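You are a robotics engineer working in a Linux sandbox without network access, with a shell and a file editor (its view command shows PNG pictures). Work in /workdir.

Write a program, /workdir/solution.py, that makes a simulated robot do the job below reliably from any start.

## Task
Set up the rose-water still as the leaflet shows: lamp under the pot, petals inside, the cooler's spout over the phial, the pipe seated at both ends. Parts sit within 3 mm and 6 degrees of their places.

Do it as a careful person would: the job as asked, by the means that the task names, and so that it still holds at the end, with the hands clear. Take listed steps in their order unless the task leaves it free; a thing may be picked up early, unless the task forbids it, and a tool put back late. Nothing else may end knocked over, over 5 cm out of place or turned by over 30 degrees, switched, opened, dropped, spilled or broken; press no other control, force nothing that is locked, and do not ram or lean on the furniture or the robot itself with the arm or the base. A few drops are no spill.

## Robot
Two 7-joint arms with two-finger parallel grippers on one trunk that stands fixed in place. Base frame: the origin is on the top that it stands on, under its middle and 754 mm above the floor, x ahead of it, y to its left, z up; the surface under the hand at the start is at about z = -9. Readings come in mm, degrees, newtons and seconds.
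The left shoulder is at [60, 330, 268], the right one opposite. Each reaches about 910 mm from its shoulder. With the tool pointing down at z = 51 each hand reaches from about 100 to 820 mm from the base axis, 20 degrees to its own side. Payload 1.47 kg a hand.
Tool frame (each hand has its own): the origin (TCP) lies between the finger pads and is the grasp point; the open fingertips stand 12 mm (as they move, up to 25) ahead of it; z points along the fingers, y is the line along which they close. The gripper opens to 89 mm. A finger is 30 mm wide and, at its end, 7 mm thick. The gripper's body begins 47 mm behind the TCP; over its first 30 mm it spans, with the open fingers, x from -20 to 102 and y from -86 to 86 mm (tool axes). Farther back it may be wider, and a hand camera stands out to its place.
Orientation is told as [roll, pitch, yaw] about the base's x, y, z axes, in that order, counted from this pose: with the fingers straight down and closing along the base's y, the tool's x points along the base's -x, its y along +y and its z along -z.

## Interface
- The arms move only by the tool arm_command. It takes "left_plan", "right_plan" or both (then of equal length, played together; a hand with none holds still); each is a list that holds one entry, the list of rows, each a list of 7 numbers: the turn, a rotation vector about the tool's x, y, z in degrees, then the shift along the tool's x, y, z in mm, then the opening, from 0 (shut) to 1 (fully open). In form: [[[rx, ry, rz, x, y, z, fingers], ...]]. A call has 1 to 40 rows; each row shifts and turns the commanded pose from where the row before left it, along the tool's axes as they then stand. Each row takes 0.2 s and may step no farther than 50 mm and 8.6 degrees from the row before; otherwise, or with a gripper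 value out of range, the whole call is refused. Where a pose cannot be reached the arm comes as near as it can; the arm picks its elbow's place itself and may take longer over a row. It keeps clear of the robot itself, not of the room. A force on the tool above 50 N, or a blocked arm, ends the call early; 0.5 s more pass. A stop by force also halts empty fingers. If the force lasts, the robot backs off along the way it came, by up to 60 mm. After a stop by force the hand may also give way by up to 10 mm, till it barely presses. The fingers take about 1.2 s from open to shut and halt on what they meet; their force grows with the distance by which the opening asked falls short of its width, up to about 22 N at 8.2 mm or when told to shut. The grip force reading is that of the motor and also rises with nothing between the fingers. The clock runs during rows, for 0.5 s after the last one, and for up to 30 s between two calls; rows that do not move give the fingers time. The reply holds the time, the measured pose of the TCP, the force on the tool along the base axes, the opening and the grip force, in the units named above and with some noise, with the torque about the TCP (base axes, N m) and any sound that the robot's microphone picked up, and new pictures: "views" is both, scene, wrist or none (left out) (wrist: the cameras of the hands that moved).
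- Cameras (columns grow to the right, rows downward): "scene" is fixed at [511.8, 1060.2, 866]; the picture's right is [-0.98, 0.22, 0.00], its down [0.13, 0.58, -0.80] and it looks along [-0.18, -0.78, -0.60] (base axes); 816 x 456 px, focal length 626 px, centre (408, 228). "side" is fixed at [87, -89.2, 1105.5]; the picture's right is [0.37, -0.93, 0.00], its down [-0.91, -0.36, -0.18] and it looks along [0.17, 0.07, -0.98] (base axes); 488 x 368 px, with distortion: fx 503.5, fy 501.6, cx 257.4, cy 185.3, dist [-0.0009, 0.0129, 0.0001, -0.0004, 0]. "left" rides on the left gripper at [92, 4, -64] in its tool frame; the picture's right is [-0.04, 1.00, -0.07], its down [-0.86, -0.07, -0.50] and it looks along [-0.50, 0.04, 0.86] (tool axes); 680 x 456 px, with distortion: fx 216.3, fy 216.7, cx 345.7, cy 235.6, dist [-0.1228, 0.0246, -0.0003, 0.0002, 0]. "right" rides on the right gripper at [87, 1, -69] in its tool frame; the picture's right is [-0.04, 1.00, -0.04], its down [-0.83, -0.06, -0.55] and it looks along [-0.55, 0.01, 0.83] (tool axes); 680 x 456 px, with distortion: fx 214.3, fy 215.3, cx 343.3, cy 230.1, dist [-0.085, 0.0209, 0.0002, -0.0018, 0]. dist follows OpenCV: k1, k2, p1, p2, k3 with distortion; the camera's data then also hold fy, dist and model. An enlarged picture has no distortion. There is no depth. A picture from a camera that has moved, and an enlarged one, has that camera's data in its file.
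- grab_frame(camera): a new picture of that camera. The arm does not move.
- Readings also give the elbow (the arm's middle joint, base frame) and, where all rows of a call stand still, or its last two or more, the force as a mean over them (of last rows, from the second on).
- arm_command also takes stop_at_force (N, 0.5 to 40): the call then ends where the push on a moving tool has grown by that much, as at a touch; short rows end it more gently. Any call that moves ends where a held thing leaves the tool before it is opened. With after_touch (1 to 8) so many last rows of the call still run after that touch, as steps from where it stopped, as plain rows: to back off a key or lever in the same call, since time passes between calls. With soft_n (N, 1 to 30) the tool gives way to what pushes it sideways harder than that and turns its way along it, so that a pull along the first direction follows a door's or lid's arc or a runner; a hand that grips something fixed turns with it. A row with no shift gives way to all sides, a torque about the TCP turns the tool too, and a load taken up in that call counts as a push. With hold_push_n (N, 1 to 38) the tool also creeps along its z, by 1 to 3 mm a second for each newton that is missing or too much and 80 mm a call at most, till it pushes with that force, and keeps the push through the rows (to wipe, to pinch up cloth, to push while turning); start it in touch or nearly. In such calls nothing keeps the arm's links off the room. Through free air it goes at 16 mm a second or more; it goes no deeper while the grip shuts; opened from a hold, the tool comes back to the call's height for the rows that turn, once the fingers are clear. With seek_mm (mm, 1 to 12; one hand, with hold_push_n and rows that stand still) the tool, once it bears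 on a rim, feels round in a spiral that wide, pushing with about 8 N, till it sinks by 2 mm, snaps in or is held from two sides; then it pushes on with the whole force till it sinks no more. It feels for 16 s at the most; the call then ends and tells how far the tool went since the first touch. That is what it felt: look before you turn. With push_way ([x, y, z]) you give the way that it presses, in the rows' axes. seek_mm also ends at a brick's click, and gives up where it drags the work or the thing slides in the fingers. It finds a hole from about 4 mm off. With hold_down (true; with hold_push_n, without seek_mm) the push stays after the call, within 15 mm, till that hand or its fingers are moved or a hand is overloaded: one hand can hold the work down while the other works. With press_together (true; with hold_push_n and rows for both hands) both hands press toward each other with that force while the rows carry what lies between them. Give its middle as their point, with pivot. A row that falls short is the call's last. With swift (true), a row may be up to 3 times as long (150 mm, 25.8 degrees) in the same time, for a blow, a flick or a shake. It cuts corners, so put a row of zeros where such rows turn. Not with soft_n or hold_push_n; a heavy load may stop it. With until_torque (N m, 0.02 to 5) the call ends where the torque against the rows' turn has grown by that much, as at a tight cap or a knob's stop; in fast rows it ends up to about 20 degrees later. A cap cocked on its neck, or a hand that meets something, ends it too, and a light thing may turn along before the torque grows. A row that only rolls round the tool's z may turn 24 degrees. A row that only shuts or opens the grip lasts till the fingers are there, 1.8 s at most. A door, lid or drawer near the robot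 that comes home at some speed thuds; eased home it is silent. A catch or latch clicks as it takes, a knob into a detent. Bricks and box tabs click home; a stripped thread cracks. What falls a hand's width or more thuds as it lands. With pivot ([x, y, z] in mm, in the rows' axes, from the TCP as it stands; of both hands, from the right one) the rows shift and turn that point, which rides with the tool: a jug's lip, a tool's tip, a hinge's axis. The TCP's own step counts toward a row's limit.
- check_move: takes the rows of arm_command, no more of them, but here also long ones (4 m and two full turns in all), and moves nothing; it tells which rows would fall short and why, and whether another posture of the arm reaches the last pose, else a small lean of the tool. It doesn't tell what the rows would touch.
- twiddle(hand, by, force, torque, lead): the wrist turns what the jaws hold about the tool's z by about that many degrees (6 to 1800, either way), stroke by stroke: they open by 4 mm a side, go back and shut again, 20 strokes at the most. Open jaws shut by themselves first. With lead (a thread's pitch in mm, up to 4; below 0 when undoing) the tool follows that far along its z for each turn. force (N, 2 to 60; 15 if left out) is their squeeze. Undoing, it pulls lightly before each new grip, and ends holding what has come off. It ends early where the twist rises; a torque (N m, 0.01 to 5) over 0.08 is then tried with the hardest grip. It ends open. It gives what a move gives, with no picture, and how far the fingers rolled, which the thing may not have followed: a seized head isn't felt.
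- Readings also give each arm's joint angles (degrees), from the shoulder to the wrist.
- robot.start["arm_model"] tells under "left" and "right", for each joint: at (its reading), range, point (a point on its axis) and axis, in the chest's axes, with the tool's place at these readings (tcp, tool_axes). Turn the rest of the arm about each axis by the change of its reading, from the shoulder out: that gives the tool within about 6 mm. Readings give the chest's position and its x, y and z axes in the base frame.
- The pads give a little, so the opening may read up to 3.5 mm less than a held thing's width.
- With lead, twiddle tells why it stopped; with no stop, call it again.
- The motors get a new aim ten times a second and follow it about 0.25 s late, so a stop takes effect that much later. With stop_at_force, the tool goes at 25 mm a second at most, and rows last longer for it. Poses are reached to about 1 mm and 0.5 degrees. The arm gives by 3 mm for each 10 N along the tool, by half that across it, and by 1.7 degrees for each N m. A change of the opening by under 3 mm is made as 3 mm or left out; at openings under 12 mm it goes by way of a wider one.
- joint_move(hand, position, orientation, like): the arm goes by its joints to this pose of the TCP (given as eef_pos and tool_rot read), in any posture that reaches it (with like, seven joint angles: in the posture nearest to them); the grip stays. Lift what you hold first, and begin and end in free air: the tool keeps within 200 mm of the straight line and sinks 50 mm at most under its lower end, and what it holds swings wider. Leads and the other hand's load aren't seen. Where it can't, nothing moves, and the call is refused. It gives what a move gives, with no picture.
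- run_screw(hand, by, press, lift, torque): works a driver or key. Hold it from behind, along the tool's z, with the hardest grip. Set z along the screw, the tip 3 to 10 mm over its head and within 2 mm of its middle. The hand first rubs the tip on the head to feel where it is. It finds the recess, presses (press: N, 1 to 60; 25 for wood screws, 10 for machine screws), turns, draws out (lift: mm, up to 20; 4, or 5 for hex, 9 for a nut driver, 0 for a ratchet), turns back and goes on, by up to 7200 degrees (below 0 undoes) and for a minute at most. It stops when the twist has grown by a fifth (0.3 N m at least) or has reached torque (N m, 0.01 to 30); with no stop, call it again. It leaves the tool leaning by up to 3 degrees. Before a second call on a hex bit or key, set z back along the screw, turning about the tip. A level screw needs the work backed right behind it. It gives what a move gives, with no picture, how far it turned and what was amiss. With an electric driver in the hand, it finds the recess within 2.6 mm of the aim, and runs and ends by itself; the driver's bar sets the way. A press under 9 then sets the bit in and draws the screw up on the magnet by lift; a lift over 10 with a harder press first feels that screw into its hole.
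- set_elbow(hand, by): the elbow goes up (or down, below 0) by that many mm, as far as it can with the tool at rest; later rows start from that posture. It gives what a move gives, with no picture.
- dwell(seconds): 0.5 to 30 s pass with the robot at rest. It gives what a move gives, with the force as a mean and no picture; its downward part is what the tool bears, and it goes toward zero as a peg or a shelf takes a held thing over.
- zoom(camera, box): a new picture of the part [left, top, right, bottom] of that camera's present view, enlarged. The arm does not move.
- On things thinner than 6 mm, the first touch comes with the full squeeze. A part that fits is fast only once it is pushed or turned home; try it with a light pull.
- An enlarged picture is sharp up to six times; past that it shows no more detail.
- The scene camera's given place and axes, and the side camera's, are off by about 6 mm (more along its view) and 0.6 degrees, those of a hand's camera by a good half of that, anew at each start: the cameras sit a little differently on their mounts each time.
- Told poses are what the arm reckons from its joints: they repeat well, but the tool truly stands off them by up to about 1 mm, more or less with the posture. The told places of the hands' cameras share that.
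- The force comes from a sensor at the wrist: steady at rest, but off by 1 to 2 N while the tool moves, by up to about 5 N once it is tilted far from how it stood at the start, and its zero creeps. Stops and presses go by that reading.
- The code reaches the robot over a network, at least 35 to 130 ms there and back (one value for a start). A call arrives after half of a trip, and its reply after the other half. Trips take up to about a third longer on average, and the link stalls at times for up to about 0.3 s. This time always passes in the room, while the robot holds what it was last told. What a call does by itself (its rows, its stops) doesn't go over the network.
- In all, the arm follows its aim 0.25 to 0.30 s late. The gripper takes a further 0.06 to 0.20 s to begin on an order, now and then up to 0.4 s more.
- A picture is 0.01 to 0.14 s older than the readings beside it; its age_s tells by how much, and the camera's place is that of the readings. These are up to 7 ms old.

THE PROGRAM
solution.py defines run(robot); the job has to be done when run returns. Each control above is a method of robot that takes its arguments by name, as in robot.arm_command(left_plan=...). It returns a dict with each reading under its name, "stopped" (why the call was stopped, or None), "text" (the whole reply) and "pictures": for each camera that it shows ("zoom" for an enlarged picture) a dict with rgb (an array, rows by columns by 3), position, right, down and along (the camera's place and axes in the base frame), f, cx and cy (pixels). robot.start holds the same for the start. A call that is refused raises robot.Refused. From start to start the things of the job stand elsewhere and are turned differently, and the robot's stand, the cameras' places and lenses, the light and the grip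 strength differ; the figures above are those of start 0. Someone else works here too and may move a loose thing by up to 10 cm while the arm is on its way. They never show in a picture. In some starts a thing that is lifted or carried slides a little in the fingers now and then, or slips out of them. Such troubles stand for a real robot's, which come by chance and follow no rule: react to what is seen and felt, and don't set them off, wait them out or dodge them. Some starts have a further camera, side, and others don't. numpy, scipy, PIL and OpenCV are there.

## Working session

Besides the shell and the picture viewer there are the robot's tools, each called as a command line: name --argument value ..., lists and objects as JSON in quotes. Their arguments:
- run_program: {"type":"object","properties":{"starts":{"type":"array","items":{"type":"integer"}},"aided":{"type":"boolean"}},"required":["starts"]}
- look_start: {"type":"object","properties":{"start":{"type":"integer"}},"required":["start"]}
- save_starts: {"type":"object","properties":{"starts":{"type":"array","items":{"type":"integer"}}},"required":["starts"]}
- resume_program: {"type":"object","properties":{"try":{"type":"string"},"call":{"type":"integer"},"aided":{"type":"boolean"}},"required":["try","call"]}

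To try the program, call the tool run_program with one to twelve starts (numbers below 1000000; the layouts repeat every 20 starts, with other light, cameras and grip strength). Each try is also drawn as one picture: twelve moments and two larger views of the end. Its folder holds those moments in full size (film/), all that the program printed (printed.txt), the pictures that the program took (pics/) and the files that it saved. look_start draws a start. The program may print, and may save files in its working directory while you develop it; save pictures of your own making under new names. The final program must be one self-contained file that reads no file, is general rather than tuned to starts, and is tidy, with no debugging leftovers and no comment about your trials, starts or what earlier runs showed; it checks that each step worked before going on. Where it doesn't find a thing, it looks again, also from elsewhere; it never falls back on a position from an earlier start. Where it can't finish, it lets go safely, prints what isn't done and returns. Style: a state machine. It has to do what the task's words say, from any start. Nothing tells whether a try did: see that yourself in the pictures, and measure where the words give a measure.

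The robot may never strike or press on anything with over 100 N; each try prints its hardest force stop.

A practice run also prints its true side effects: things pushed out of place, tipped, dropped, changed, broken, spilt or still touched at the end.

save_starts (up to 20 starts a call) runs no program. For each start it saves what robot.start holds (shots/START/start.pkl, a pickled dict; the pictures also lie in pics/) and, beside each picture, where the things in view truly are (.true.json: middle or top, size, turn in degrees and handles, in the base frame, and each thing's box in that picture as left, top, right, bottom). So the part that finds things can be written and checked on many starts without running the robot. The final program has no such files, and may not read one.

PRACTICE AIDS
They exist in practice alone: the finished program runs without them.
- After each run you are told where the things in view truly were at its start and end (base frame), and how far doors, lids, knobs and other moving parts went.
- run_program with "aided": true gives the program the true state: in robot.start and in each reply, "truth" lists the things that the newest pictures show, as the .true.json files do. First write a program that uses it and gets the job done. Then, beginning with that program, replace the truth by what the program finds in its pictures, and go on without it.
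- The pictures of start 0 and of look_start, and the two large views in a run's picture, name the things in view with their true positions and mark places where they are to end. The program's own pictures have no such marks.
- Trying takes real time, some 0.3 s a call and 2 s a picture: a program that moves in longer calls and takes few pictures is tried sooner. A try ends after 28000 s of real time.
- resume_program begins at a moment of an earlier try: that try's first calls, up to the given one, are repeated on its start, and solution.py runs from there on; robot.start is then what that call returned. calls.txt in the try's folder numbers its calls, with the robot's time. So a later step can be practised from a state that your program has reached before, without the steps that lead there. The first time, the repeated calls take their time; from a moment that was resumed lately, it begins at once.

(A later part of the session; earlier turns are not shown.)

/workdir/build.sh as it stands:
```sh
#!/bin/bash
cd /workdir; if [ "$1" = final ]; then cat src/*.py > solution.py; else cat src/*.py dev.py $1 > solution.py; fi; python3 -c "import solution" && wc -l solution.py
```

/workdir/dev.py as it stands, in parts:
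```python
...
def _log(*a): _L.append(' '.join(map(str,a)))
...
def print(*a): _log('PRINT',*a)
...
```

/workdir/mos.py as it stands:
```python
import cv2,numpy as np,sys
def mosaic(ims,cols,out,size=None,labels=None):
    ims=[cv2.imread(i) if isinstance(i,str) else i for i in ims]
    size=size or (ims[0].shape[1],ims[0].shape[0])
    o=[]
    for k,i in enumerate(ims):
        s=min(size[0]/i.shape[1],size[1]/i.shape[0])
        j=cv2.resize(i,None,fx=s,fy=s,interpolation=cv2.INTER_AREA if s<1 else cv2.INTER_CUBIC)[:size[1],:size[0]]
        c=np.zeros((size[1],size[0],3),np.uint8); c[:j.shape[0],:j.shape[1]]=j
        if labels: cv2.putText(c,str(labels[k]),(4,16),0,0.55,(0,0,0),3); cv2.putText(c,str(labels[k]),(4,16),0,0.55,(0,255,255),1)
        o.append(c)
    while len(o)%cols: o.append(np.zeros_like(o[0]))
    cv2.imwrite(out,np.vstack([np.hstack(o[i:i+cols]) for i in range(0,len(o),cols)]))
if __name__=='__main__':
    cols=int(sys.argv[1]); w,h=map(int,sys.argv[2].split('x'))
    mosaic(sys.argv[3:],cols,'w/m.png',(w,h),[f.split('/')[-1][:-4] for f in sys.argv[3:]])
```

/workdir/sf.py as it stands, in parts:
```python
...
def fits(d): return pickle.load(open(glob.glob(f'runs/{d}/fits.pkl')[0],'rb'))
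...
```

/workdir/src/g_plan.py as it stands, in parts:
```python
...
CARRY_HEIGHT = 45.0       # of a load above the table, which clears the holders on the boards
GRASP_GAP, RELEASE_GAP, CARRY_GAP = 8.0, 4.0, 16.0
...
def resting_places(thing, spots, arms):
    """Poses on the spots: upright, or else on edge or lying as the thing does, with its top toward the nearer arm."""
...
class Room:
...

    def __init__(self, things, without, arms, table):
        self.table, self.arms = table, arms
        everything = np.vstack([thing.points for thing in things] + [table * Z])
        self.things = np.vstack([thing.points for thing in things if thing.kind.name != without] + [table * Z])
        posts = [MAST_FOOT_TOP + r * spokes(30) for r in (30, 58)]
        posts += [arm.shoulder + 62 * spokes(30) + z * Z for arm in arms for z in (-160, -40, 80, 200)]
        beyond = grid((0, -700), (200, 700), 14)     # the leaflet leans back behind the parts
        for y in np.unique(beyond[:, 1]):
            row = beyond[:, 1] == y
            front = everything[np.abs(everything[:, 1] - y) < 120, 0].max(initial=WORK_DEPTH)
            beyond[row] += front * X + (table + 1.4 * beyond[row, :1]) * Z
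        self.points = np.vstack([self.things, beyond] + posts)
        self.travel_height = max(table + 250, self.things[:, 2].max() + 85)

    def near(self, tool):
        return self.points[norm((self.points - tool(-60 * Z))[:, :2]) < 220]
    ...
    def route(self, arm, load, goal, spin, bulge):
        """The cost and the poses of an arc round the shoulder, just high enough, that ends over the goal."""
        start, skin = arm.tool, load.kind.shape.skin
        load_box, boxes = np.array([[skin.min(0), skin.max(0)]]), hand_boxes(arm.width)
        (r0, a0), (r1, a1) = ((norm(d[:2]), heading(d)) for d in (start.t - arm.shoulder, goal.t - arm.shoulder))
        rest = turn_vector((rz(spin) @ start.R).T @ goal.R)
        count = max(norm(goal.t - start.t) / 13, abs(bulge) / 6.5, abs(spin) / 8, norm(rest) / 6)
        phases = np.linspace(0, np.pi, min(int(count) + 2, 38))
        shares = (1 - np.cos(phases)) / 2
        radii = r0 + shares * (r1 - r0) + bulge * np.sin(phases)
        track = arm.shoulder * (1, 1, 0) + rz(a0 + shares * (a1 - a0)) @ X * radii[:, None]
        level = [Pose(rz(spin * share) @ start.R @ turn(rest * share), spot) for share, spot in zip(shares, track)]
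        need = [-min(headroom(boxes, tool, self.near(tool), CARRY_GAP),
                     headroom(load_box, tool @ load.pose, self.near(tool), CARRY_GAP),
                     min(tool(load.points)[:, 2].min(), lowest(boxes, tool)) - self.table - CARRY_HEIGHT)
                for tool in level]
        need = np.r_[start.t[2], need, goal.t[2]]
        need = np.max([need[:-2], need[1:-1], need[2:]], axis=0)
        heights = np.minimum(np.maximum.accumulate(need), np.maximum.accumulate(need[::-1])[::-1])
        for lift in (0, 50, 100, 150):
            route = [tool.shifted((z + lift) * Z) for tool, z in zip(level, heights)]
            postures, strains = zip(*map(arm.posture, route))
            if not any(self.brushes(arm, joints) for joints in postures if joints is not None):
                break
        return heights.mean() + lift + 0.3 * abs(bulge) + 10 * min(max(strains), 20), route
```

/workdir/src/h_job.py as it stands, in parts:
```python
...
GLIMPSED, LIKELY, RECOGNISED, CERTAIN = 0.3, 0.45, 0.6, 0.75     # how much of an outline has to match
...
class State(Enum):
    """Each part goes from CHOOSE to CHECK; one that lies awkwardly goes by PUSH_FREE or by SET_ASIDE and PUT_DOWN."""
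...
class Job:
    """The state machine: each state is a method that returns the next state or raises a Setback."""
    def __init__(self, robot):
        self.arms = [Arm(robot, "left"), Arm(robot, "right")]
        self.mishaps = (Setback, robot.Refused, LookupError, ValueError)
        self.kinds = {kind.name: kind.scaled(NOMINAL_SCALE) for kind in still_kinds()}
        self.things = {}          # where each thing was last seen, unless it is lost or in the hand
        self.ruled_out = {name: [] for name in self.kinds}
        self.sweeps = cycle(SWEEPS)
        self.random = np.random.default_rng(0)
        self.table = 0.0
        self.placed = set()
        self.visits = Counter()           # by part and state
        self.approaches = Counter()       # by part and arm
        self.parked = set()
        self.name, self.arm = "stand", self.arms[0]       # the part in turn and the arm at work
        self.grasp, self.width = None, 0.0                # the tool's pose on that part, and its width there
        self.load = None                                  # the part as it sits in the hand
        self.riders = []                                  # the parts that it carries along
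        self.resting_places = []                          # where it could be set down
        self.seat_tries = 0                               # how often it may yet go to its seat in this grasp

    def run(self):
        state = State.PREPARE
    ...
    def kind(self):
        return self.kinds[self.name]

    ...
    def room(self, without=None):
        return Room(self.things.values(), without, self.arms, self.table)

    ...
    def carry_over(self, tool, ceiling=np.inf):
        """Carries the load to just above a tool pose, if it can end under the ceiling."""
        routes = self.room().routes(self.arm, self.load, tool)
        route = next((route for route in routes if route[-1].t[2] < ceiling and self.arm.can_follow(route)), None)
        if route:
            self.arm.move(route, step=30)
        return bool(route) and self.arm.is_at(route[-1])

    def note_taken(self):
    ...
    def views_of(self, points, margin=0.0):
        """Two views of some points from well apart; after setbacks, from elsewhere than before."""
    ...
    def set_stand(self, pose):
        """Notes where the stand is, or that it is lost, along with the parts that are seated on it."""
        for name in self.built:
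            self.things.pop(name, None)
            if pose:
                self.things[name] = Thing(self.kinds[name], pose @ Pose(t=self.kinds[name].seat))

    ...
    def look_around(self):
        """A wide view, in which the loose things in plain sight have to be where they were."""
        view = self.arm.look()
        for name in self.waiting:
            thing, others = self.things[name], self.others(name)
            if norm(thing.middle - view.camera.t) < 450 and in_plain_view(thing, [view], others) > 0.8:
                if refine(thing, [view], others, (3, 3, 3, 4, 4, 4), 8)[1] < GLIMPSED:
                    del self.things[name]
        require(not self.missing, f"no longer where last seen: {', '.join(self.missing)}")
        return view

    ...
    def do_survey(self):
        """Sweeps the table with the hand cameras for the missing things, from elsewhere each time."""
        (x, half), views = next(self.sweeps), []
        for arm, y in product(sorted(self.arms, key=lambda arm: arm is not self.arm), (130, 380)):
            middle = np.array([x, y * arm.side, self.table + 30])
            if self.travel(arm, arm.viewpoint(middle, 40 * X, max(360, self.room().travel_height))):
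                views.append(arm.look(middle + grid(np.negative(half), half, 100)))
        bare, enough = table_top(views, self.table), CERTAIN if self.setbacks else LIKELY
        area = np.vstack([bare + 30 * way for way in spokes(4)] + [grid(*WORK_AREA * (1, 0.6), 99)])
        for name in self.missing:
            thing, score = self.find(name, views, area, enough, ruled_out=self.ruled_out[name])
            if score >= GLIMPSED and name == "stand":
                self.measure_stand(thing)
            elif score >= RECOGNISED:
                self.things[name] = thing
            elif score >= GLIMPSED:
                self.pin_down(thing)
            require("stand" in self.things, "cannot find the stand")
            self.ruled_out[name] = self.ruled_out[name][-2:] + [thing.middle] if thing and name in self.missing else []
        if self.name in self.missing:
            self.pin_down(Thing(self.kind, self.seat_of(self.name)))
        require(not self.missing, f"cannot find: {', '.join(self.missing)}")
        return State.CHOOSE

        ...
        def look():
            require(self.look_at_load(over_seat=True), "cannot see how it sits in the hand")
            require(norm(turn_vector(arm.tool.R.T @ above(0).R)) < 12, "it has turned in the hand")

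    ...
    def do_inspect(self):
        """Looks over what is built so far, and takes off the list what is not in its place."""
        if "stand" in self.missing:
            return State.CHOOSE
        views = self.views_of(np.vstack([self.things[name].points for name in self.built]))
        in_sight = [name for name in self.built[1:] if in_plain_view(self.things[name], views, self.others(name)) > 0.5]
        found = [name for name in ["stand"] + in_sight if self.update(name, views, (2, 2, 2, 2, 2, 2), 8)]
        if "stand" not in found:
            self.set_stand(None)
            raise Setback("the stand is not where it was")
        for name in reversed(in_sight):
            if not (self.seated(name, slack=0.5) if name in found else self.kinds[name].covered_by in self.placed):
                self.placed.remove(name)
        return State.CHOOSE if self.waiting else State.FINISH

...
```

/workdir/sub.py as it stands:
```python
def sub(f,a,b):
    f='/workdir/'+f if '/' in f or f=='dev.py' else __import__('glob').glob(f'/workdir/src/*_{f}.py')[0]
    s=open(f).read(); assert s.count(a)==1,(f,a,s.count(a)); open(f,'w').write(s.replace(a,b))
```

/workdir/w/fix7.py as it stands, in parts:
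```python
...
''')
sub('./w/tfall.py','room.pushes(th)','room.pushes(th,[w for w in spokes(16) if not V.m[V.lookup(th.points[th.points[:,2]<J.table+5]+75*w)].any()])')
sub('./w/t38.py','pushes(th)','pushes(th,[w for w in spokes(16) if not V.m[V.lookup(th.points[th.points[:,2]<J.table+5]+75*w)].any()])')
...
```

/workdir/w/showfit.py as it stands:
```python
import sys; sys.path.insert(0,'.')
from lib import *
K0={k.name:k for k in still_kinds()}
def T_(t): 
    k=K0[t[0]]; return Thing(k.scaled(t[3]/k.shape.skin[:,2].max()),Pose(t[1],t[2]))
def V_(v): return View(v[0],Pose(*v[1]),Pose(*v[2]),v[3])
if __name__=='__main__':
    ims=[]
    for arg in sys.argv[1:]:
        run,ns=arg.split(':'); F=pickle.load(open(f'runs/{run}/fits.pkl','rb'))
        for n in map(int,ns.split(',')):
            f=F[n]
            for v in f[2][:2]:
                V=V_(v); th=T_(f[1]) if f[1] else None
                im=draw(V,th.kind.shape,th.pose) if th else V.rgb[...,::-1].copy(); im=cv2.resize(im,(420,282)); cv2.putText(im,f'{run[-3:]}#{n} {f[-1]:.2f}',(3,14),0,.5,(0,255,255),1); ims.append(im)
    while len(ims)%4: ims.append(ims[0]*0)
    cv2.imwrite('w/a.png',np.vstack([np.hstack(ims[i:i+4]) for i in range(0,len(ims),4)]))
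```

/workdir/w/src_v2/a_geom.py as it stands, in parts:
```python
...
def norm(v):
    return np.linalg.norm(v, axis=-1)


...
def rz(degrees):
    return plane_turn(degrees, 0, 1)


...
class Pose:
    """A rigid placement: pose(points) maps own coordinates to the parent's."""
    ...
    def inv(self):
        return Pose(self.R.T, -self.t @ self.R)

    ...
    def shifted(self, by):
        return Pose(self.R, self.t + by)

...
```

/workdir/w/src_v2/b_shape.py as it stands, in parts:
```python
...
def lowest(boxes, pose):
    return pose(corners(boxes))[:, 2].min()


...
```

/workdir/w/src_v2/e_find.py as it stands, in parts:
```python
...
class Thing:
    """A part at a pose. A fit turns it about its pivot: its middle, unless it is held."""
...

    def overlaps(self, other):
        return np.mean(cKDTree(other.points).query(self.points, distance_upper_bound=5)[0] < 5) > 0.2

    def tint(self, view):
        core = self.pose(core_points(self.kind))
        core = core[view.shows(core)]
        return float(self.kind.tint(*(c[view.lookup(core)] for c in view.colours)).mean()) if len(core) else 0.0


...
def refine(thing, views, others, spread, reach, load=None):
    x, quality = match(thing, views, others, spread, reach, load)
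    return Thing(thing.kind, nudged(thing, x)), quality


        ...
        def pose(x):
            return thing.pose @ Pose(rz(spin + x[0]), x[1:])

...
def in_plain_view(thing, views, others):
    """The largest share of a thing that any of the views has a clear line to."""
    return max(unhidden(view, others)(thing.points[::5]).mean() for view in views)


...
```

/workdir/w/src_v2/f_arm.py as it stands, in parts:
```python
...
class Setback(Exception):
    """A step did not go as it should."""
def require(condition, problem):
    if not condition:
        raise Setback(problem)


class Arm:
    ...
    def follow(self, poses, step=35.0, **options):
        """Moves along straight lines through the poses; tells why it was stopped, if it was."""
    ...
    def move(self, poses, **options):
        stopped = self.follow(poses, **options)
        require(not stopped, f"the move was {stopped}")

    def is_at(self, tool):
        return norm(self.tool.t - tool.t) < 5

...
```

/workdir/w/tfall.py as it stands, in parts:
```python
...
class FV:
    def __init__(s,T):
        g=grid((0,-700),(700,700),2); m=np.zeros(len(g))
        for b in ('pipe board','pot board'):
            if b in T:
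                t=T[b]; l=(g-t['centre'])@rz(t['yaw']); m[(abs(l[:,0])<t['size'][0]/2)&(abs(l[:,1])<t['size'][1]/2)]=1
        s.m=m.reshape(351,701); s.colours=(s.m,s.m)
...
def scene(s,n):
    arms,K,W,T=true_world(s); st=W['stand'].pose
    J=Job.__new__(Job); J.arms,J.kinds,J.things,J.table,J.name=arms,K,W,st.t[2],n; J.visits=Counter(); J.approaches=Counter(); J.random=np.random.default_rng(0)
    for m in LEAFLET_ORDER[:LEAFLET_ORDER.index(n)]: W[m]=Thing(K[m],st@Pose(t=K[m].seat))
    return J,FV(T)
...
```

```bash
cd /workdir && cat lib.py | head -30; grep -n "boxes" src/b_shape.py; cat > w/t406.py <<'E'
import sys; sys.path.insert(0,'.'); sys.path.insert(0,'w')
from showfit import *
F=pickle.load(open('runs/043_start406/fits.pkl','rb'))
for n in (64,73):
    f=F[n]; views=[V_(v) for v in f[2]]; others=[T_(o) for o in f[3]]; kind=T_(f[0]).kind
    st=[o for o in others if o.kind.name=='stand'][0]
    print([o.kind.name for o in others], st.pose.t, st.kind.shape.boxes)
    th=Thing(kind,Pose(t=np.array([172,252,45-kind.shape.skin[:,2].max()/2])))
    t2,q=refine(th,views,others,(4,4,4,5,5,5),10); print(t2.pose.t,q,t2.tint(views[0]),[t2.overlaps(o) for o in others],[in_plain_view(t2,[v],others) for v in views], st.pose.inv(t2.pose.t))
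    print(np.mean(cKDTree(st.points).query(t2.points, distance_upper_bound=5)[0] < 5))
E
python3 w/t406.py
```

```text
import glob,os,pickle,json,sys,time
for _f in sorted(glob.glob('/workdir/src/*.py')): exec(compile(open(_f).read(),_f,'exec'))
from mos import mosaic
np.set_printoptions(precision=2,suppress=True,linewidth=200)
NAMES=dict(stand='still stand',lamp='spirit lamp',phial='blue phial',pot='copper still pot',basket='petal basket',dome='onion dome',cooler='coil cooler',pipe='swan-neck pipe')
SH={k.name:k.shape for k in still_kinds()}
def campose(z): return Pose(np.stack([z['right'],z['down'],z['along']],1),z['position'])
def true_scale(T): return max(T['still stand']['size'])/300
def true_pose(T,n):
    t=T[NAMES[n]]; s=true_scale(T); R=rz(t['yaw']); k=SH[n].skin*s; mid=(k.min(0)+k.max(0))/2
    p=np.array(t['centre'],float)-R@mid
    return Pose(R,p)
def draw(view,shape,pose,im=None,up=1,shown=None,col=None):
    if im is None: im=cv2.resize((255*(view.rgb[...,::-1]/255.)**.75).astype(np.uint8),None,fx=up,fy=up,interpolation=cv2.INTER_CUBIC)
    P,T,w=shape.outline(pose.inv(view.camera.t),500)
    W=pose(P); k=(shown or view.shows)(W)
    for p,ww in zip(view.project(W[k]),w[k]):
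        cv2.circle(im,tuple(int(v) for v in ((p+.5)*up-.5)*16),20 if up>1 else 10,col or ((0,255,0) if ww>=.7 else (255,255,0)),-1,cv2.LINE_AA,4)
    return im
def load9(s):
    D,T,M=pickle.load(open(f'runs/009_start{s}/survey.pkl','rb')); V=[]
    for h in M:
        m=Pose(*M[h]); mo=lambda x: Pose(turn(x[3:6])@m.R,m.t+x[:3])
        W=[(d[0],h,View(d[2],Pose(d[3],d[4])@m,Pose(d[3],d[4]),d[5])) for d in D if d[1]==h]
        x,q=fit([Sighting(v,pads_shape(v.width),lambda x:(mo(x).inv,1),v.frames) for t,_,v in W if t=='fingers'][:2],[3,3,5,.3,.3,.3],18,96)
        for t,_,v in W: v.camera=v.tool@mo(x)
        V+=W; M[h]=(m,x,q)
    return V,T,M
S9=[43,46,54,56,20,33,19,12,15,5,10,17]
def cal9(s,K):
9:def box_crossings(boxes, points, ray):
12:    for low, high in boxes:
17:def behind_boxes(boxes, points, eye):
19:    for enter, leave in box_crossings(boxes, points, eye - points):
24:def headroom(boxes, pose, points, margin, up=Z):
25:    """How far the boxes, grown by the margin, stand above the points (below 0: how far too low)."""
26:    crossings = box_crossings(boxes + [[-margin], [margin]], pose.inv(points), up @ pose.R)
30:def corners(boxes):
31:    return np.where(OCTANTS[:, None], boxes[:, 0], boxes[:, 1]).reshape(-1, 3)
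34:def lowest(boxes, pose):
35:    return pose(corners(boxes))[:, 2].min()
39:    """A solid of turned pieces, tubes and boxes that knows which edges it shows to an eye."""
46:        self.boxes = []
53:        shape.boxes = [(low * scale, high * scale) for low, high in self.boxes]
95:        self.boxes.append((-half, half + height * Z))
113:        hidden = behind_boxes(self.boxes, points, eye)
['stand', 'pot', 'cooler', 'dome', 'basket', 'pipe', 'lamp'] [212.33 132.28  -3.24] [(array([-145.25,  -65.69,   -0.  ]), array([145.25,  65.69,  16.69]))]
[170.3  251.91  16.09] 0.9215585589408875 0.9041635394096375 [np.True_, np.False_, np.False_, np.False_, np.False_, np.False_, np.False_] [np.float64(1.0), np.float64(1.0)] [119.26  43.39  18.58]
0.22981366459627328
['stand', 'pot', 'cooler', 'dome', 'basket', 'pipe', 'lamp'] [212.44 131.86  -2.95] [(array([-145.25,  -65.69,   -0.  ]), array([145.25,  65.69,  16.69]))]
[170.   253.6   15.34] 0.9049174785614014 0.9137870669364929 [np.True_, np.False_, np.False_, np.False_, np.False_, np.False_, np.False_] [np.float64(1.0), np.float64(1.0)] [121.39  43.72  17.57]
0.22981366459627328
```

```bash
cd /workdir && grep -n -E "^==|PRINT|TRUTH|DROP" runs/043_start414/log.txt | cut -c1-170 | head -50; cat src/f_arm.py
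```

```text
1:== PREPARE stand t=0 real=0
19:== SURVEY stand t=43.0 real=40
36:== CHOOSE stand t=85.8 real=182
37:== LOCATE lamp t=85.8 real=182
45:== APPROACH lamp t=116.2 real=209
49:== GRASP lamp t=125.3 real=223
60:== CARRY lamp t=133.7 real=238
63:  DROP lamp [327.35 270.49 119.4 ]
68:PRINT lamp: DROPPED
69:== RECOVER lamp t=147.5 real=256
70:  TRUTH spirit lamp [207.0, 477.0, 26.0] -> [330.0, 262.0, 23.0] yaw -27.0 tilt 20 size [45.0, 45.0, 36.0]
73:== INSPECT lamp t=150.5 real=259
77:== CHOOSE lamp t=156.1 real=266
78:== LOCATE lamp t=156.1 real=266
87:== APPROACH lamp t=163.2 real=276
91:  TRUTH still stand [251.0, 82.0, 43.0] -> [314.0, 64.0, 43.0] yaw 80.0 tilt 0 size [280.0, 127.0, 89.0]
93:== GRASP lamp t=185.9 real=307
105:== CARRY lamp t=194.5 real=321
109:PRINT lamp: the stand is not where it was
110:== RECOVER lamp t=204.7 real=341
114:== SET_ASIDE lamp t=206.6 real=344
115:  TRUTH still stand [314.0, 64.0, 43.0] -> [319.0, 70.0, 43.0] yaw 80.0 tilt 0 size [280.0, 127.0, 89.0]
117:PRINT lamp: the move was stopped in row 13 (right hand): the force on the tool passed its limit at 55 N (the readings are from after the stop); the commanded pose is 
118:== RECOVER lamp t=210.1 real=350
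122:== SET_ASIDE lamp t=211.9 real=354
123:  TRUTH still stand [319.0, 70.0, 43.0] -> [409.0, 154.0, 43.0] yaw 74.0 tilt 0 size [280.0, 127.0, 89.0]
124:  TRUTH copper still pot [329.0, 455.0, 56.0] -> [329.0, 476.0, 56.0] yaw 108.0 tilt 0 size [104.0, 102.0, 97.0]
125:  TRUTH petal basket [181.0, 312.0, 38.0] -> [195.0, 321.0, 38.0] yaw 32.0 tilt 0 size [47.0, 47.0, 62.0]
126:  TRUTH onion dome [282.0, 343.0, 39.0] -> [292.0, 360.0, 39.0] yaw 52.0 tilt 0 size [55.0, 55.0, 63.0]
127:  TRUTH still leaflet [587.0, 127.0, 130.0] -> [610.0, 131.0, 130.0] yaw -87.0 tilt 0 size [414.0, 190.0, 261.0]
128:  TRUTH pot board [280.0, 383.0, 3.0] -> [287.0, 403.0, 3.0] yaw -78.0 tilt 0 size [232.0, 277.0, 8.0]
130:PRINT lamp: the move was stopped in row 15 (right hand): the force on the tool passed its limit at 50 N (the readings are from after the stop); the commanded pose is 
131:== RECOVER lamp t=215.9 real=363
135:== SET_ASIDE lamp t=217.7 real=367
136:  TRUTH still stand [409.0, 154.0, 43.0] -> [419.0, 169.0, 43.0] yaw 75.0 tilt 0 size [280.0, 127.0, 89.0]
137:  TRUTH copper still pot [329.0, 476.0, 56.0] -> [325.0, 486.0, 56.0] yaw 110.0 tilt 0 size [104.0, 102.0, 97.0]
138:  TRUTH petal basket [195.0, 321.0, 38.0] -> [197.0, 326.0, 38.0] yaw 34.0 tilt 0 size [47.0, 47.0, 62.0]
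139:  TRUTH onion dome [292.0, 360.0, 39.0] -> [292.0, 369.0, 39.0] yaw 54.0 tilt 0 size [55.0, 55.0, 63.0]
140:  TRUTH still leaflet [610.0, 131.0, 130.0] -> [614.0, 131.0, 130.0] yaw -89.0 tilt 0 size [414.0, 190.0, 261.0]
141:  TRUTH pot board [287.0, 403.0, 3.0] -> [285.0, 413.0, 3.0] yaw -75.0 tilt 0 size [232.0, 277.0, 8.0]
143:== PUT_DOWN lamp t=220.3 real=374
146:  TRUTH spirit lamp [330.0, 262.0, 23.0] -> [423.0, 161.0, 34.0] yaw -43.0 tilt 0 size [45.0, 45.0, 36.0]
149:== INSPECT lamp t=225.3 real=380
154:PRINT lamp: the stand is not where it was
155:== RECOVER lamp t=233.4 real=390
157:== INSPECT lamp t=235.0 real=392
158:== CHOOSE lamp t=235.0 real=392
159:== SURVEY lamp t=235.0 real=392
169:== CHOOSE lamp t=278.3 real=460
170:== LOCATE lamp t=278.3 real=460


# ---------------------------------------------------------------- one arm

class Setback(Exception):
    """A step did not go as it should."""


def require(condition, problem):
    if not condition:
        raise Setback(problem)


class Arm:
    """Readings, kinematics, moves and camera of one arm."""

    def __init__(self, robot, name):
        self.robot, self.name = robot, name
        model = robot.start["arm_model"][name]
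        self.shoulder = np.array(model["point"][1]) + robot.start["chest position"]
        self.side = np.sign(self.shoulder[1])
        self.signs = np.resize([-self.side, 1], 7)
        self.limits = np.array(model["range"], float)
        self.note(robot.start)
        self.opening = self.width
        picture = robot.start["pictures"][name]
        self.lens = View(picture, camera_pose(picture), self.tool, self.width)
        self.mount = self.told_mount = self.tool.inv @ self.lens.camera

    def note(self, reply, goal=None):
        """Takes in a reply. Rows count from the commanded pose, round which the measured one wanders."""
        def reading(key):
            return np.array(reply[f"{self.name}_{key}"], float)

        turned = Rotation.from_euler("xyz", reading("tool_rot"), degrees=True).as_matrix()
        self.tool = self.commanded = Pose(turned @ FINGERS_DOWN, reading("eef_pos"))
        self.width = float(reading("width"))
        if goal and not reply["stopped"]:
            miss = goal.inv @ self.tool
            if norm(miss.t) < 3 and norm(turn_vector(miss.R)) < 1.5:
                self.commanded = goal @ Pose(turn(0.35 * turn_vector(miss.R)), 0.35 * miss.t)
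        require("blocked" not in (reply["stopped"] or ""), "the arm has met something")
        return reply["stopped"]

    def skeleton(self, joints):
        """Elbow, start of the forearm and wrist at these joint angles."""
        q = np.moveaxis(joints * self.signs, -1, 0)
        upper = rz(q[0]) @ ry(q[1]) @ rz(q[2])
        elbow, fore = self.shoulder + upper @ UPPER_ARM, upper @ ry(q[3])
        return elbow, elbow + fore @ (FOREARM * X), elbow + fore @ FOREARM

    def postures(self, tool):
        """Joint angles that reach a tool pose, solved in closed form for each angle of the last joint."""
        j7 = np.tile(np.arange(-170, 171, 2.0), 2)
        hand = tool.R @ rz(-j7 - 180)
        span = tool(-FLANGE_TO_TCP * Z) - hand @ WRIST - self.shoulder
        upper, fore = norm(UPPER_ARM), norm(FOREARM)
        in_hand = np.einsum("nij,ni->nj", hand, span)
        with np.errstate(invalid="ignore"):
            j4 = np.degrees(np.arccos((dot(span, span) - upper ** 2 - fore ** 2) / (2 * upper * fore))
                            + np.arcsin(UPPER_ARM[0] / upper) - np.arcsin(FOREARM[0] / fore))
            in_forearm = FOREARM + ry(-j4) @ UPPER_ARM
            bend = np.repeat([1, -1], len(j7) // 2) * np.arccos(in_forearm[:, 2] / norm(in_hand[:, ::2]))
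        j6 = np.degrees(np.arctan2(-in_hand[:, 0], in_hand[:, 2]) + bend)
        j5 = heading(in_forearm.T) - heading(np.einsum("nij,nj->in", ry(j6), in_hand))
        root = hand @ ry(-j6) @ rz(-j5) @ ry(-j4)
        j1, j3 = heading(root[:, :, 2].T), wrap(180 - heading(root[:, 2].T))
        j2 = np.degrees(np.arccos(np.clip(root[:, 2, 2], -1, 1)))
        flip = np.abs(j3) > 90
        joints = np.c_[wrap(j1 + 180 * flip), j2 * (1 - 2 * flip), wrap(j3 + 180 * flip), j4, wrap(j5), wrap(j6), j7]
        return (joints * self.signs)[self.leeway(joints).min(-1) > 2]

    def leeway(self, joints):
        return np.minimum(joints - self.limits[:, 0], self.limits[:, 1] - joints)

    def posture(self, tool):
        """The easiest elbow-up posture for a tool pose and its strain, or None and infinity."""
        joints = self.postures(tool)
        elbow, _, wrist = self.skeleton(joints)
        swivel = 90 - angle_between(np.cross(elbow - self.shoulder, wrist - self.shoulder), Z)
        strain = ((swivel / 15) ** 2 + ((joints[:, 2::2] / (60, 70, 130)) ** 2).sum(1)
                  + (np.maximum(0, self.shoulder[2] + 80 - elbow[:, 2]) / 30) ** 2
                  + (np.maximum(0, 12 - self.leeway(joints)) ** 2).sum(1) / 25)
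        if not len(joints) or strain.min() > 6:
            return None, np.inf
        return joints[strain.argmin()], strain.min()

    def rows(self, poses, step, opening):
        rows, here = [], self.commanded
        for pose in poses:
            twist, shift = turn_vector(here.R.T @ pose.R), pose.t - here.t
            count = int(max(norm(shift) / step, norm(twist) / max(step / 5, 2))) + 1
            rows += [np.r_[twist / count, shift / count @ here.R @ turn(twist * k / count),
                           np.clip(opening / FULL_OPENING, 0, 1)].tolist() for k in range(count)]
            here = pose
        return rows

    def follow(self, poses, step=35.0, **options):
        """Moves along straight lines through the poses; tells why it was stopped, if it was."""
        rows = self.rows(list(poses) + [poses[-1]], step, self.opening)
        for first in range(0, len(rows), 40):
            plan = {f"{self.name}_plan": [rows[first:first + 40]]}
            stopped = self.note(self.robot.arm_command(**plan, **options), poses[-1])
            if stopped:
                return stopped
        return None

    def move(self, poses, **options):
        stopped = self.follow(poses, **options)
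        require(not stopped, f"the move was {stopped}")

    def is_at(self, tool):
        return norm(self.tool.t - tool.t) < 5

    def can_follow(self, poses):
        rows = self.rows(poses, 400.0, self.opening)
        try:
            return "fall short" not in self.robot.check_move(**{self.name + "_plan": [rows]})["text"]
        except self.robot.Refused:
            return False

    def swing(self, tool):
        """Goes to a pose by the joints, in its easiest posture; tells whether it got there."""
        joints, _ = self.posture(tool)
        if joints is None:
            return False
        angles = Rotation.from_matrix(tool.R @ FINGERS_DOWN).as_euler("xyz", degrees=True)
        try:
            self.note(self.robot.joint_move(hand=self.name, position=tool.t.tolist(),
                                            orientation=angles.tolist(), like=joints.tolist()))
        except self.robot.Refused:
            return False
        self.note(self.robot.dwell(seconds=0.5))
        return self.is_at(tool)

    def set_opening(self, opening):
        self.opening = opening
        if abs(opening - self.width) > 1.5:
            self.follow([self.commanded] * 2)

    def look(self, points=None):
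        """A picture, enlarged on the given points as far as the camera sees them."""
        size = self.lens.size
        low, high = np.zeros(2), size.astype(float)
        if points is not None:
            local = (self.tool @ self.mount).inv(points)
            slopes = np.clip(local[:, :2] / np.maximum(local[:, 2:], 1.0), -1.6, 1.6)
            pixels = np.clip(self.lens.pixels(np.c_[slopes, np.ones(len(slopes))]), low, high)
            half = size * np.clip((np.ptp(pixels, axis=0) / size).max() * 0.55 + 0.025, 1 / 12, 0.5)
            middle = np.clip((pixels.min(0) + pixels.max(0)) / 2, half, size - half)
            low, high = middle - half, middle + half
        picture = self.robot.zoom(camera=self.name, box=[round(v) for v in (*low, *high)])["pictures"]["zoom"]
        tool = camera_pose(picture) @ self.told_mount.inv
        return View(picture, tool @ self.mount, tool, self.width)

    def aloft(self, outward):
        """A pose high over everything, turned so many degrees from straight ahead to the arm's own side."""
        away = rz(outward * self.side)
        return Pose(away @ rz(180) @ FINGERS_DOWN, self.shoulder + 400 * away @ X + 130 * Z)

    def viewpoint(self, target, offset, height, head_on=False):
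        """The tool pose at that height whose camera, offset sideways, has the target ahead of the fingers."""
        azimuth = heading(offset if head_on else target + offset - self.shoulder)
        slant = np.degrees(np.arctan2(offset @ rz(azimuth) @ X, height + 85 - target[2]))
        R = rz(azimuth + 180) @ ry(15 - slant) @ FINGERS_DOWN
        return Pose(R, (target + offset - R @ self.mount.t) * (1, 1, 0) + height * Z)
```

```bash
cd /workdir && ls runs | sed 's/_start.*//' | uniq -c | tail -14; ls runs/*/fits.pkl | wc -l; nproc; cat > w/tstand.py <<'E'
import sys; sys.path.insert(0,'.'); sys.path.insert(0,'w')
from showfit import *
r=np.random.default_rng(0)
for run in sys.argv[1:]:
    F=pickle.load(open(f'{run}/fits.pkl','rb')); seen=set()
    for n,f in enumerate(F):
        if f[6]==8 and f[5] is not None and tuple(f[5])==(3,3,3,4,4,4) and len(f[2])==1:
            key=tuple(f[2][0][1][1].round(1))
            if key in seen: continue
            seen.add(key); v=V_(f[2][0]); oth=[T_(o) for o in f[3]]+[T_(f[0])]
            st=[o for o in oth if o.kind.name=='stand'][0]; oth=[o for o in oth if o is not st]
            pv=in_plain_view(st,[v],oth); on=sum(norm((o.middle-st.middle)[:2])<130 for o in oth)
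            if pv<.3: print(run[5:],n,on,f'{pv:.2f} {norm(st.middle-v.camera.t):.0f} nan nan'); continue
            q=refine(st,[v],oth,(3,3,3,4,4,4),8)[1]
            q2=refine(Thing(st.kind,st.pose.shifted(rz(r.uniform(0,360))@X*r.uniform(30,100))),[v],oth,(3,3,3,4,4,4),8)[1]
            print(run[5:],n,on,f'{pv:.2f} {norm(st.middle-v.camera.t):.0f} {q:.2f} {q2:.2f}',flush=True)
E
ls -d runs/03[0-6]*/fits.pkl runs/043*/fits.pkl | sed 's#/fits.pkl##' | tail -32 | OMP_NUM_THREADS=1 xargs -P 4 -n 4 python3 w/tstand.py > w/tstand.txt; wc -l w/tstand.txt
python3 - <<'E'
import numpy as np
L=[l.split() for l in open('/workdir/w/tstand.txt')]; A=np.array([l[2:] for l in L],float)
for lo,hi in ((0,.3),(.3,.45),(.45,.6),(.6,.8),(.8,1.1)):
    for d0,d1 in((0,450),(450,999)):
        k=(A[:,1]>=lo)&(A[:,1]<hi)&(A[:,2]>=d0)&(A[:,2]<d1)
        if k.any(): print(lo,hi,d0,k.sum(),np.percentile(A[k,3],[0,5,50]).round(2),np.percentile(A[k,4],[50,80,95,100]).round(2))
print([l for l in L if float(l[5])<.45])
E
```

```text
      1 030
      1 031
      1 032
      1 033
     12 034
      1 035
      1 036
     12 037
     12 038
      1 039
      1 040
      1 041
      1 042
      8 043
143
2
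469 w/tstand.txt
0 0.3 0 119 [nan nan nan] [nan nan nan nan]
0 0.3 450 29 [nan nan nan] [nan nan nan nan]
0.3 0.45 0 54 [nan nan nan] [nan nan nan nan]
0.3 0.45 450 16 [nan nan nan] [nan nan nan nan]
0.45 0.6 0 51 [0.62 0.66 0.75] [0.15 0.24 0.32 0.46]
0.45 0.6 450 33 [0.57 0.6  0.73] [0.21 0.32 0.37 0.44]
0.6 0.8 0 55 [0.61 0.67 0.75] [0.14 0.19 0.27 0.3 ]
0.6 0.8 450 53 [0.52 0.62 0.72] [0.17 0.24 0.34 0.39]
0.8 1.1 0 29 [0.69 0.73 0.8 ] [0.14 0.17 0.26 0.42]
0.8 1.1 450 30 [0.48 0.57 0.75] [0.19 0.28 0.39 0.42]
[]
```

```bash
cd /workdir && grep -H -E "search#[0-9]+ stand|fit#[0-3] stand" runs/03[0-3569]*/log.txt runs/04[0-2]*/log.txt runs/043_start414/log.txt | cut -c1-130 | head -40
```

```text
runs/032_start8816/log.txt:  search#0 stand 1 0.60 (array([296.98,  39.51,  43.45]), 0.6, 4) 28.9s
runs/032_start8816/log.txt:  fit#1 stand 2 q 0.81 dx [ 1.05 -3.36 -2.48  0.04 -0.08  0.47] [ 0.01  0.43 -0.28  1.  ] at [298.02  3
runs/033_start8816/log.txt:  search#0 stand 1 0.69 (array([296.11,  36.7 ,  39.76]), 0.4, 4) 25.0s
runs/033_start8816/log.txt:  fit#1 stand 2 q 0.82 dx [ 1.76 -0.45  1.36  0.04 -0.08  0.09] [ 0.01  0.38 -0.26  1.01] at [297.97  3
runs/035_start302/log.txt:  search#0 stand 1 0.34 (array([282.41, -37.58,  46.89]), 3.0, -173) 23.4s
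runs/035_start302/log.txt:  fit#1 stand 2 q 0.35 dx [-2.82  1.47 -5.25 -0.02  0.   -1.54] [-0.01  0.06 -0.19  0.17] at [280.28 -36
runs/035_start302/log.txt:  search#2 stand 1 0.37 (array([281.66, -32.32,  41.66]), 1.9, -174) 26.4s
runs/035_start302/log.txt:  fit#3 stand 2 q 0.34 dx [-2.36 -2.74 -4.4   0.    0.02 -0.31] [-0.    0.22  0.3   0.18] at [279.73 -34
runs/035_start302/log.txt:  search#4 stand 1 0.38 (array([280.54, -39.64,  44.77]), 3.6, -176) 22.5s
runs/035_start302/log.txt:  search#6 stand 1 0.37 (array([281.28, -37.7 ,  43.05]), 2.3, -175) 23.3s
runs/035_start302/log.txt:  search#8 stand 1 0.34 (array([281.77, -32.62,  42.09]), 2.1, -175) 29.1s
runs/035_start302/log.txt:  search#10 stand 1 0.40 (array([280.42, -36.4 ,  43.65]), 3.0, -174) 23.8s
runs/035_start302/log.txt:  search#12 stand 1 0.40 (array([280.49, -33.09,  40.37]), 1.4, -175) 24.8s
runs/035_start302/log.txt:  search#14 stand 1 0.36 (array([281.6 , -32.27,  41.37]), 2.1, -174) 29.5s
runs/035_start302/log.txt:  search#16 stand 1 0.38 (array([280.51, -39.51,  44.21]), 3.4, -176) 23.1s
runs/035_start302/log.txt:  search#18 stand 1 0.35 (array([282.13, -39.53,  45.58]), 2.4, -175) 23.6s
runs/035_start302/log.txt:  search#20 stand 1 0.36 (array([281.78, -32.56,  41.91]), 2.0, -174) 27.0s
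runs/036_start302/log.txt:  search#0 stand 1 0.51 (array([278.15, -35.77,  38.3 ]), 0.3, -174) 18.2s
runs/036_start302/log.txt:  fit#1 stand 2 q 0.82 dx [ 0.02  1.1   1.8   0.   -0.03  0.25] [ 0.   -0.19 -0.08  0.04] at [278.21 -34
runs/039_start205542/log.txt:  search#0 stand 1 0.74 (array([277.6 , -33.35,  39.01]), 0.2, -174) 16.2s
runs/039_start205542/log.txt:  fit#1 stand 2 q 0.84 dx [-0.69 -1.48 -0.02 -0.01 -0.04 -0.06] [ 0.   -0.87 -0.28  0.14] at [277.   
runs/040_start205542/log.txt:  search#0 stand 1 0.73 (array([277.68, -33.07,  39.1 ]), 0.2, -174) 18.5s
runs/040_start205542/log.txt:  fit#1 stand 2 q 0.84 dx [-0.69 -1.69  0.01 -0.01 -0.05 -0.08] [ 0.   -0.93 -0.23  0.21] at [277.1  
runs/041_start205542/log.txt:  search#0 stand 1 0.65 (array([277.59, -33.01,  38.91]), 0.2, -174) 16.2s
runs/041_start205542/log.txt:  fit#1 stand 2 q 0.84 dx [-0.78 -1.84  0.03 -0.01 -0.05 -0.07] [ 0.   -0.92 -0.28  0.24] at [276.91 
runs/042_start871419/log.txt:  search#0 stand 1 0.39 (array([273.92, -40.72,  41.4 ]), 0.4, -90) 18.6s
runs/042_start871419/log.txt:  fit#1 stand 2 q 0.78 dx [ 0.23 -2.18 -3.74  0.02  0.02 -0.  ] [ 0.   -0.3   0.14 -0.21] at [274.02 
runs/043_start414/log.txt:  search#0 stand 1 0.61 (array([251.87,  79.13,  41.28]), 1.3, 81) 38.4s
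runs/043_start414/log.txt:  fit#1 stand 2 q 0.84 dx [-0.84  3.74  0.45  0.02 -0.01 -0.52] [-0.02  0.1  -0.15  0.11] at [251.28  82
runs/043_start414/log.txt:  search#42 stand 1 0.85 (array([419.26, 170.06,  41.41]), 0.4, 75) 25.8s
```

```bash
cd /workdir && cp -r src w/src_v3pre && python3 - <<'E'
from sub import sub
sub('find','''    def overlaps(self, other):
        return np.mean(cKDTree(other.points).query(self.points, distance_upper_bound=5)[0] < 5) > 0.2
''','''    def overlaps(self, other):
        """Whether it takes up the other's room; its sole does not count where it may be standing on the other."""
        body, sole = self.points, self.points[:, 2].min()
        if sole > other.points[:, 2].min() + 10:
            body = body[body[:, 2] > sole + 5]
        return np.mean(cKDTree(other.points).query(body, distance_upper_bound=5)[0] < 5) > 0.2
''')
sub('plan','''    def __init__(self, things, without, arms, table):
''','''    def __init__(self, things, without, arms, table, in_doubt):
''')
sub('plan','''        self.travel_height = max(table + 250, self.things[:, 2].max() + 85)
''','''        self.travel_height = max(table + 250, self.things[:, 2].max() + 85)
        self.carry_height = self.things[:, 2].max() + CARRY_GAP if in_doubt else table + CARRY_HEIGHT
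''')
sub('plan','''lowest(boxes, tool)) - self.table - CARRY_HEIGHT)''','''lowest(boxes, tool)) - self.carry_height)''')
sub('job','''        self.seat_tries = 0                               # how often it may yet go to its seat in this grasp
''','''        self.seat_tries = 0                               # how often it may yet go to its seat in this grasp
        self.in_doubt = False                             # whether things have proved not to be where they were seen
''')
sub('job','''without, self.arms, self.table)''','''without, self.arms, self.table, self.in_doubt)''')
sub('job','''        if route:
            self.arm.move(route, step=30)
        return bool(route) and self.arm.is_at(route[-1])
''','''        if route and self.arm.follow(route, step=30):
            self.turn_back("the carry was stopped")
        return bool(route) and self.arm.is_at(route[-1])

    def turn_back(self, problem):
        """Gives up a carry: the load is to go back to where it came from, high over everything."""
        self.seat_tries, self.in_doubt = 0, True
        self.resting_places = self.resting_places[-1:] + self.resting_places
        raise Setback(problem if self.holding else "it has left the hand")
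''')
sub('job','''                self.seat_tries = 0
                raise Setback(f"the {name} is not where it was")
''','''                self.turn_back(f"the {name} is not where it was")
''')
sub('job','''        """A wide view, in which the loose things in plain sight have to be where they were."""
        view = self.arm.look()
        for name in self.waiting:
            thing, others = self.things[name], self.others(name)
            if norm(thing.middle - view.camera.t) < 450 and in_plain_view(thing, [view], others) > 0.8:
                if refine(thing, [view], others, (3, 3, 3, 4, 4, 4), 8)[1] < GLIMPSED:
                    del self.things[name]
''','''        """A wide view, in which the things in plain sight have to be where they were."""
        def gone(name, share, least):
            thing, others = self.things[name], self.others(name)
            return (in_plain_view(thing, [view], others) > share
                    and refine(thing, [view], others, (3, 3, 3, 4, 4, 4), 8)[1] < least)

        view = self.arm.look()
        require(not gone("stand", 0.45, (GLIMPSED + LIKELY) / 2), "the stand seems to have moved")
        for name in self.waiting:
            if norm(self.things[name].middle - view.camera.t) < 450 and gone(name, 0.8, GLIMPSED):
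                del self.things[name]
''')
sub('job','''            if score >= GLIMPSED and name == "stand":''','''            if name == "stand" and score >= GLIMPSED - 0.02 * len(self.placed):''')
sub('job','''        if "stand" in self.missing:
            return State.CHOOSE
        views = self.views_of(np.vstack''','''        self.in_doubt = False
        if "stand" in self.missing:
            return State.CHOOSE
        views = self.views_of(np.vstack''')
sub('./w/tfall.py',"J.visits=Counter();","J.in_doubt=False; J.visits=Counter();")
E
grep -n "Room(" -r src w/*.py lib.py | grep -v "^w/final" | cut -c1-140; grep -h -B1 -A1 "the move was" runs/0[23]*/log.txt | grep PRINT | cut -c1-150 | sed -E 's/[0-9]+/N/g' | sort | uniq -c | sort -rn | head
```

```text
src/h_job.py:117:        return Room(self.things.values(), without, self.arms, self.table, self.in_doubt)
w/base2.py:8:  lamp=Thing(K['lamp'],Pose(t=p)); room=Room(T+[lamp],'lamp',A,-4.5)
w/tpipe.py:6:    goal=st@Pose(t=K['pipe'].seat); room=Room([t for m,t in W.items() if m!='pipe'],arms,st.t[2])
w/tplan.py:9:            room=Room(W.values(),n,arms,st.t[2])
      6 PRINT phial: the move was stopped in row N (right hand): the force on the tool changed by as much as was asked; the commanded pose now lies on the ro
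      5 PRINT dome: the move was stopped in row N (left hand): the held thing left the tool; the commanded pose is now the measured one
      4 PRINT lamp: the move was stopped in row N (left hand): the held thing left the tool; the commanded pose is now the measured one
      3 PRINT phial: the move was stopped in row N (right hand): the held thing left the tool; the commanded pose is now the measured one
      3 PRINT phial: the move was stopped in row N (right hand): the arm was blocked (forearm on something outside); the commanded pose is now the measured on
      2 PRINT pipe: the move was stopped in row N (right hand): the held thing left the tool; the commanded pose is now the measured one
      2 PRINT basket: the move was stopped in row N (left hand): the held thing left the tool; the commanded pose is now the measured one
      1 PRINT pot: the move was stopped in row N (right hand): the held thing left the tool; the commanded pose is now the measured one
      1 PRINT pipe: the move was stopped in row N (right hand): the force on the tool changed by as much as was asked; the commanded pose now lies on the row
      1 PRINT phial: the move was stopped in row N (right hand): the force on the tool changed by as much as was asked; the commanded pose now lies on the row
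```

```bash
cd /workdir && python3 - <<'E'
from sub import sub
sub('job','''        if route and self.arm.follow(route, step=30):
            self.turn_back("the carry was stopped")
''','''        stopped = route and self.arm.follow(route, step=30)
        if stopped:
            self.turn_back(f"the carry was {stopped}")
''')
sub('job','''        raise Setback(problem if self.holding else "it has left the hand")
''','''        raise Setback(problem)
''')
E
cat > shift.py <<'E'


# ======== practice only: make the believed place of the stand stale, as if it had been moved
_da=Job.do_approach; _sh=[]
def _shift(s):
    r=_da(s)
    if not _sh:
        g=np.random.default_rng(int(abs(s.things['stand'].pose.t[:2]).sum()*100)); _sh.extend([g,{'lamp',g.choice(['phial','pot','dome','cooler'])}])
    if s.name in _sh[1]:
        _sh[1].discard(s.name); g=_sh[0]; d=rz(g.uniform(0,360))@X*g.uniform(30,90); _log('PRINT SHIFT',s.name,d.round())
        s.set_stand(s.things['stand'].pose.shifted(d))
    return r
Job.do_approach=_shift
E
./build.sh shift.py; python3 w/t406.py | grep -o "\[np.[TF][a-z]*_"
```

```text
1991 solution.py
[np.False_
[np.False_
```

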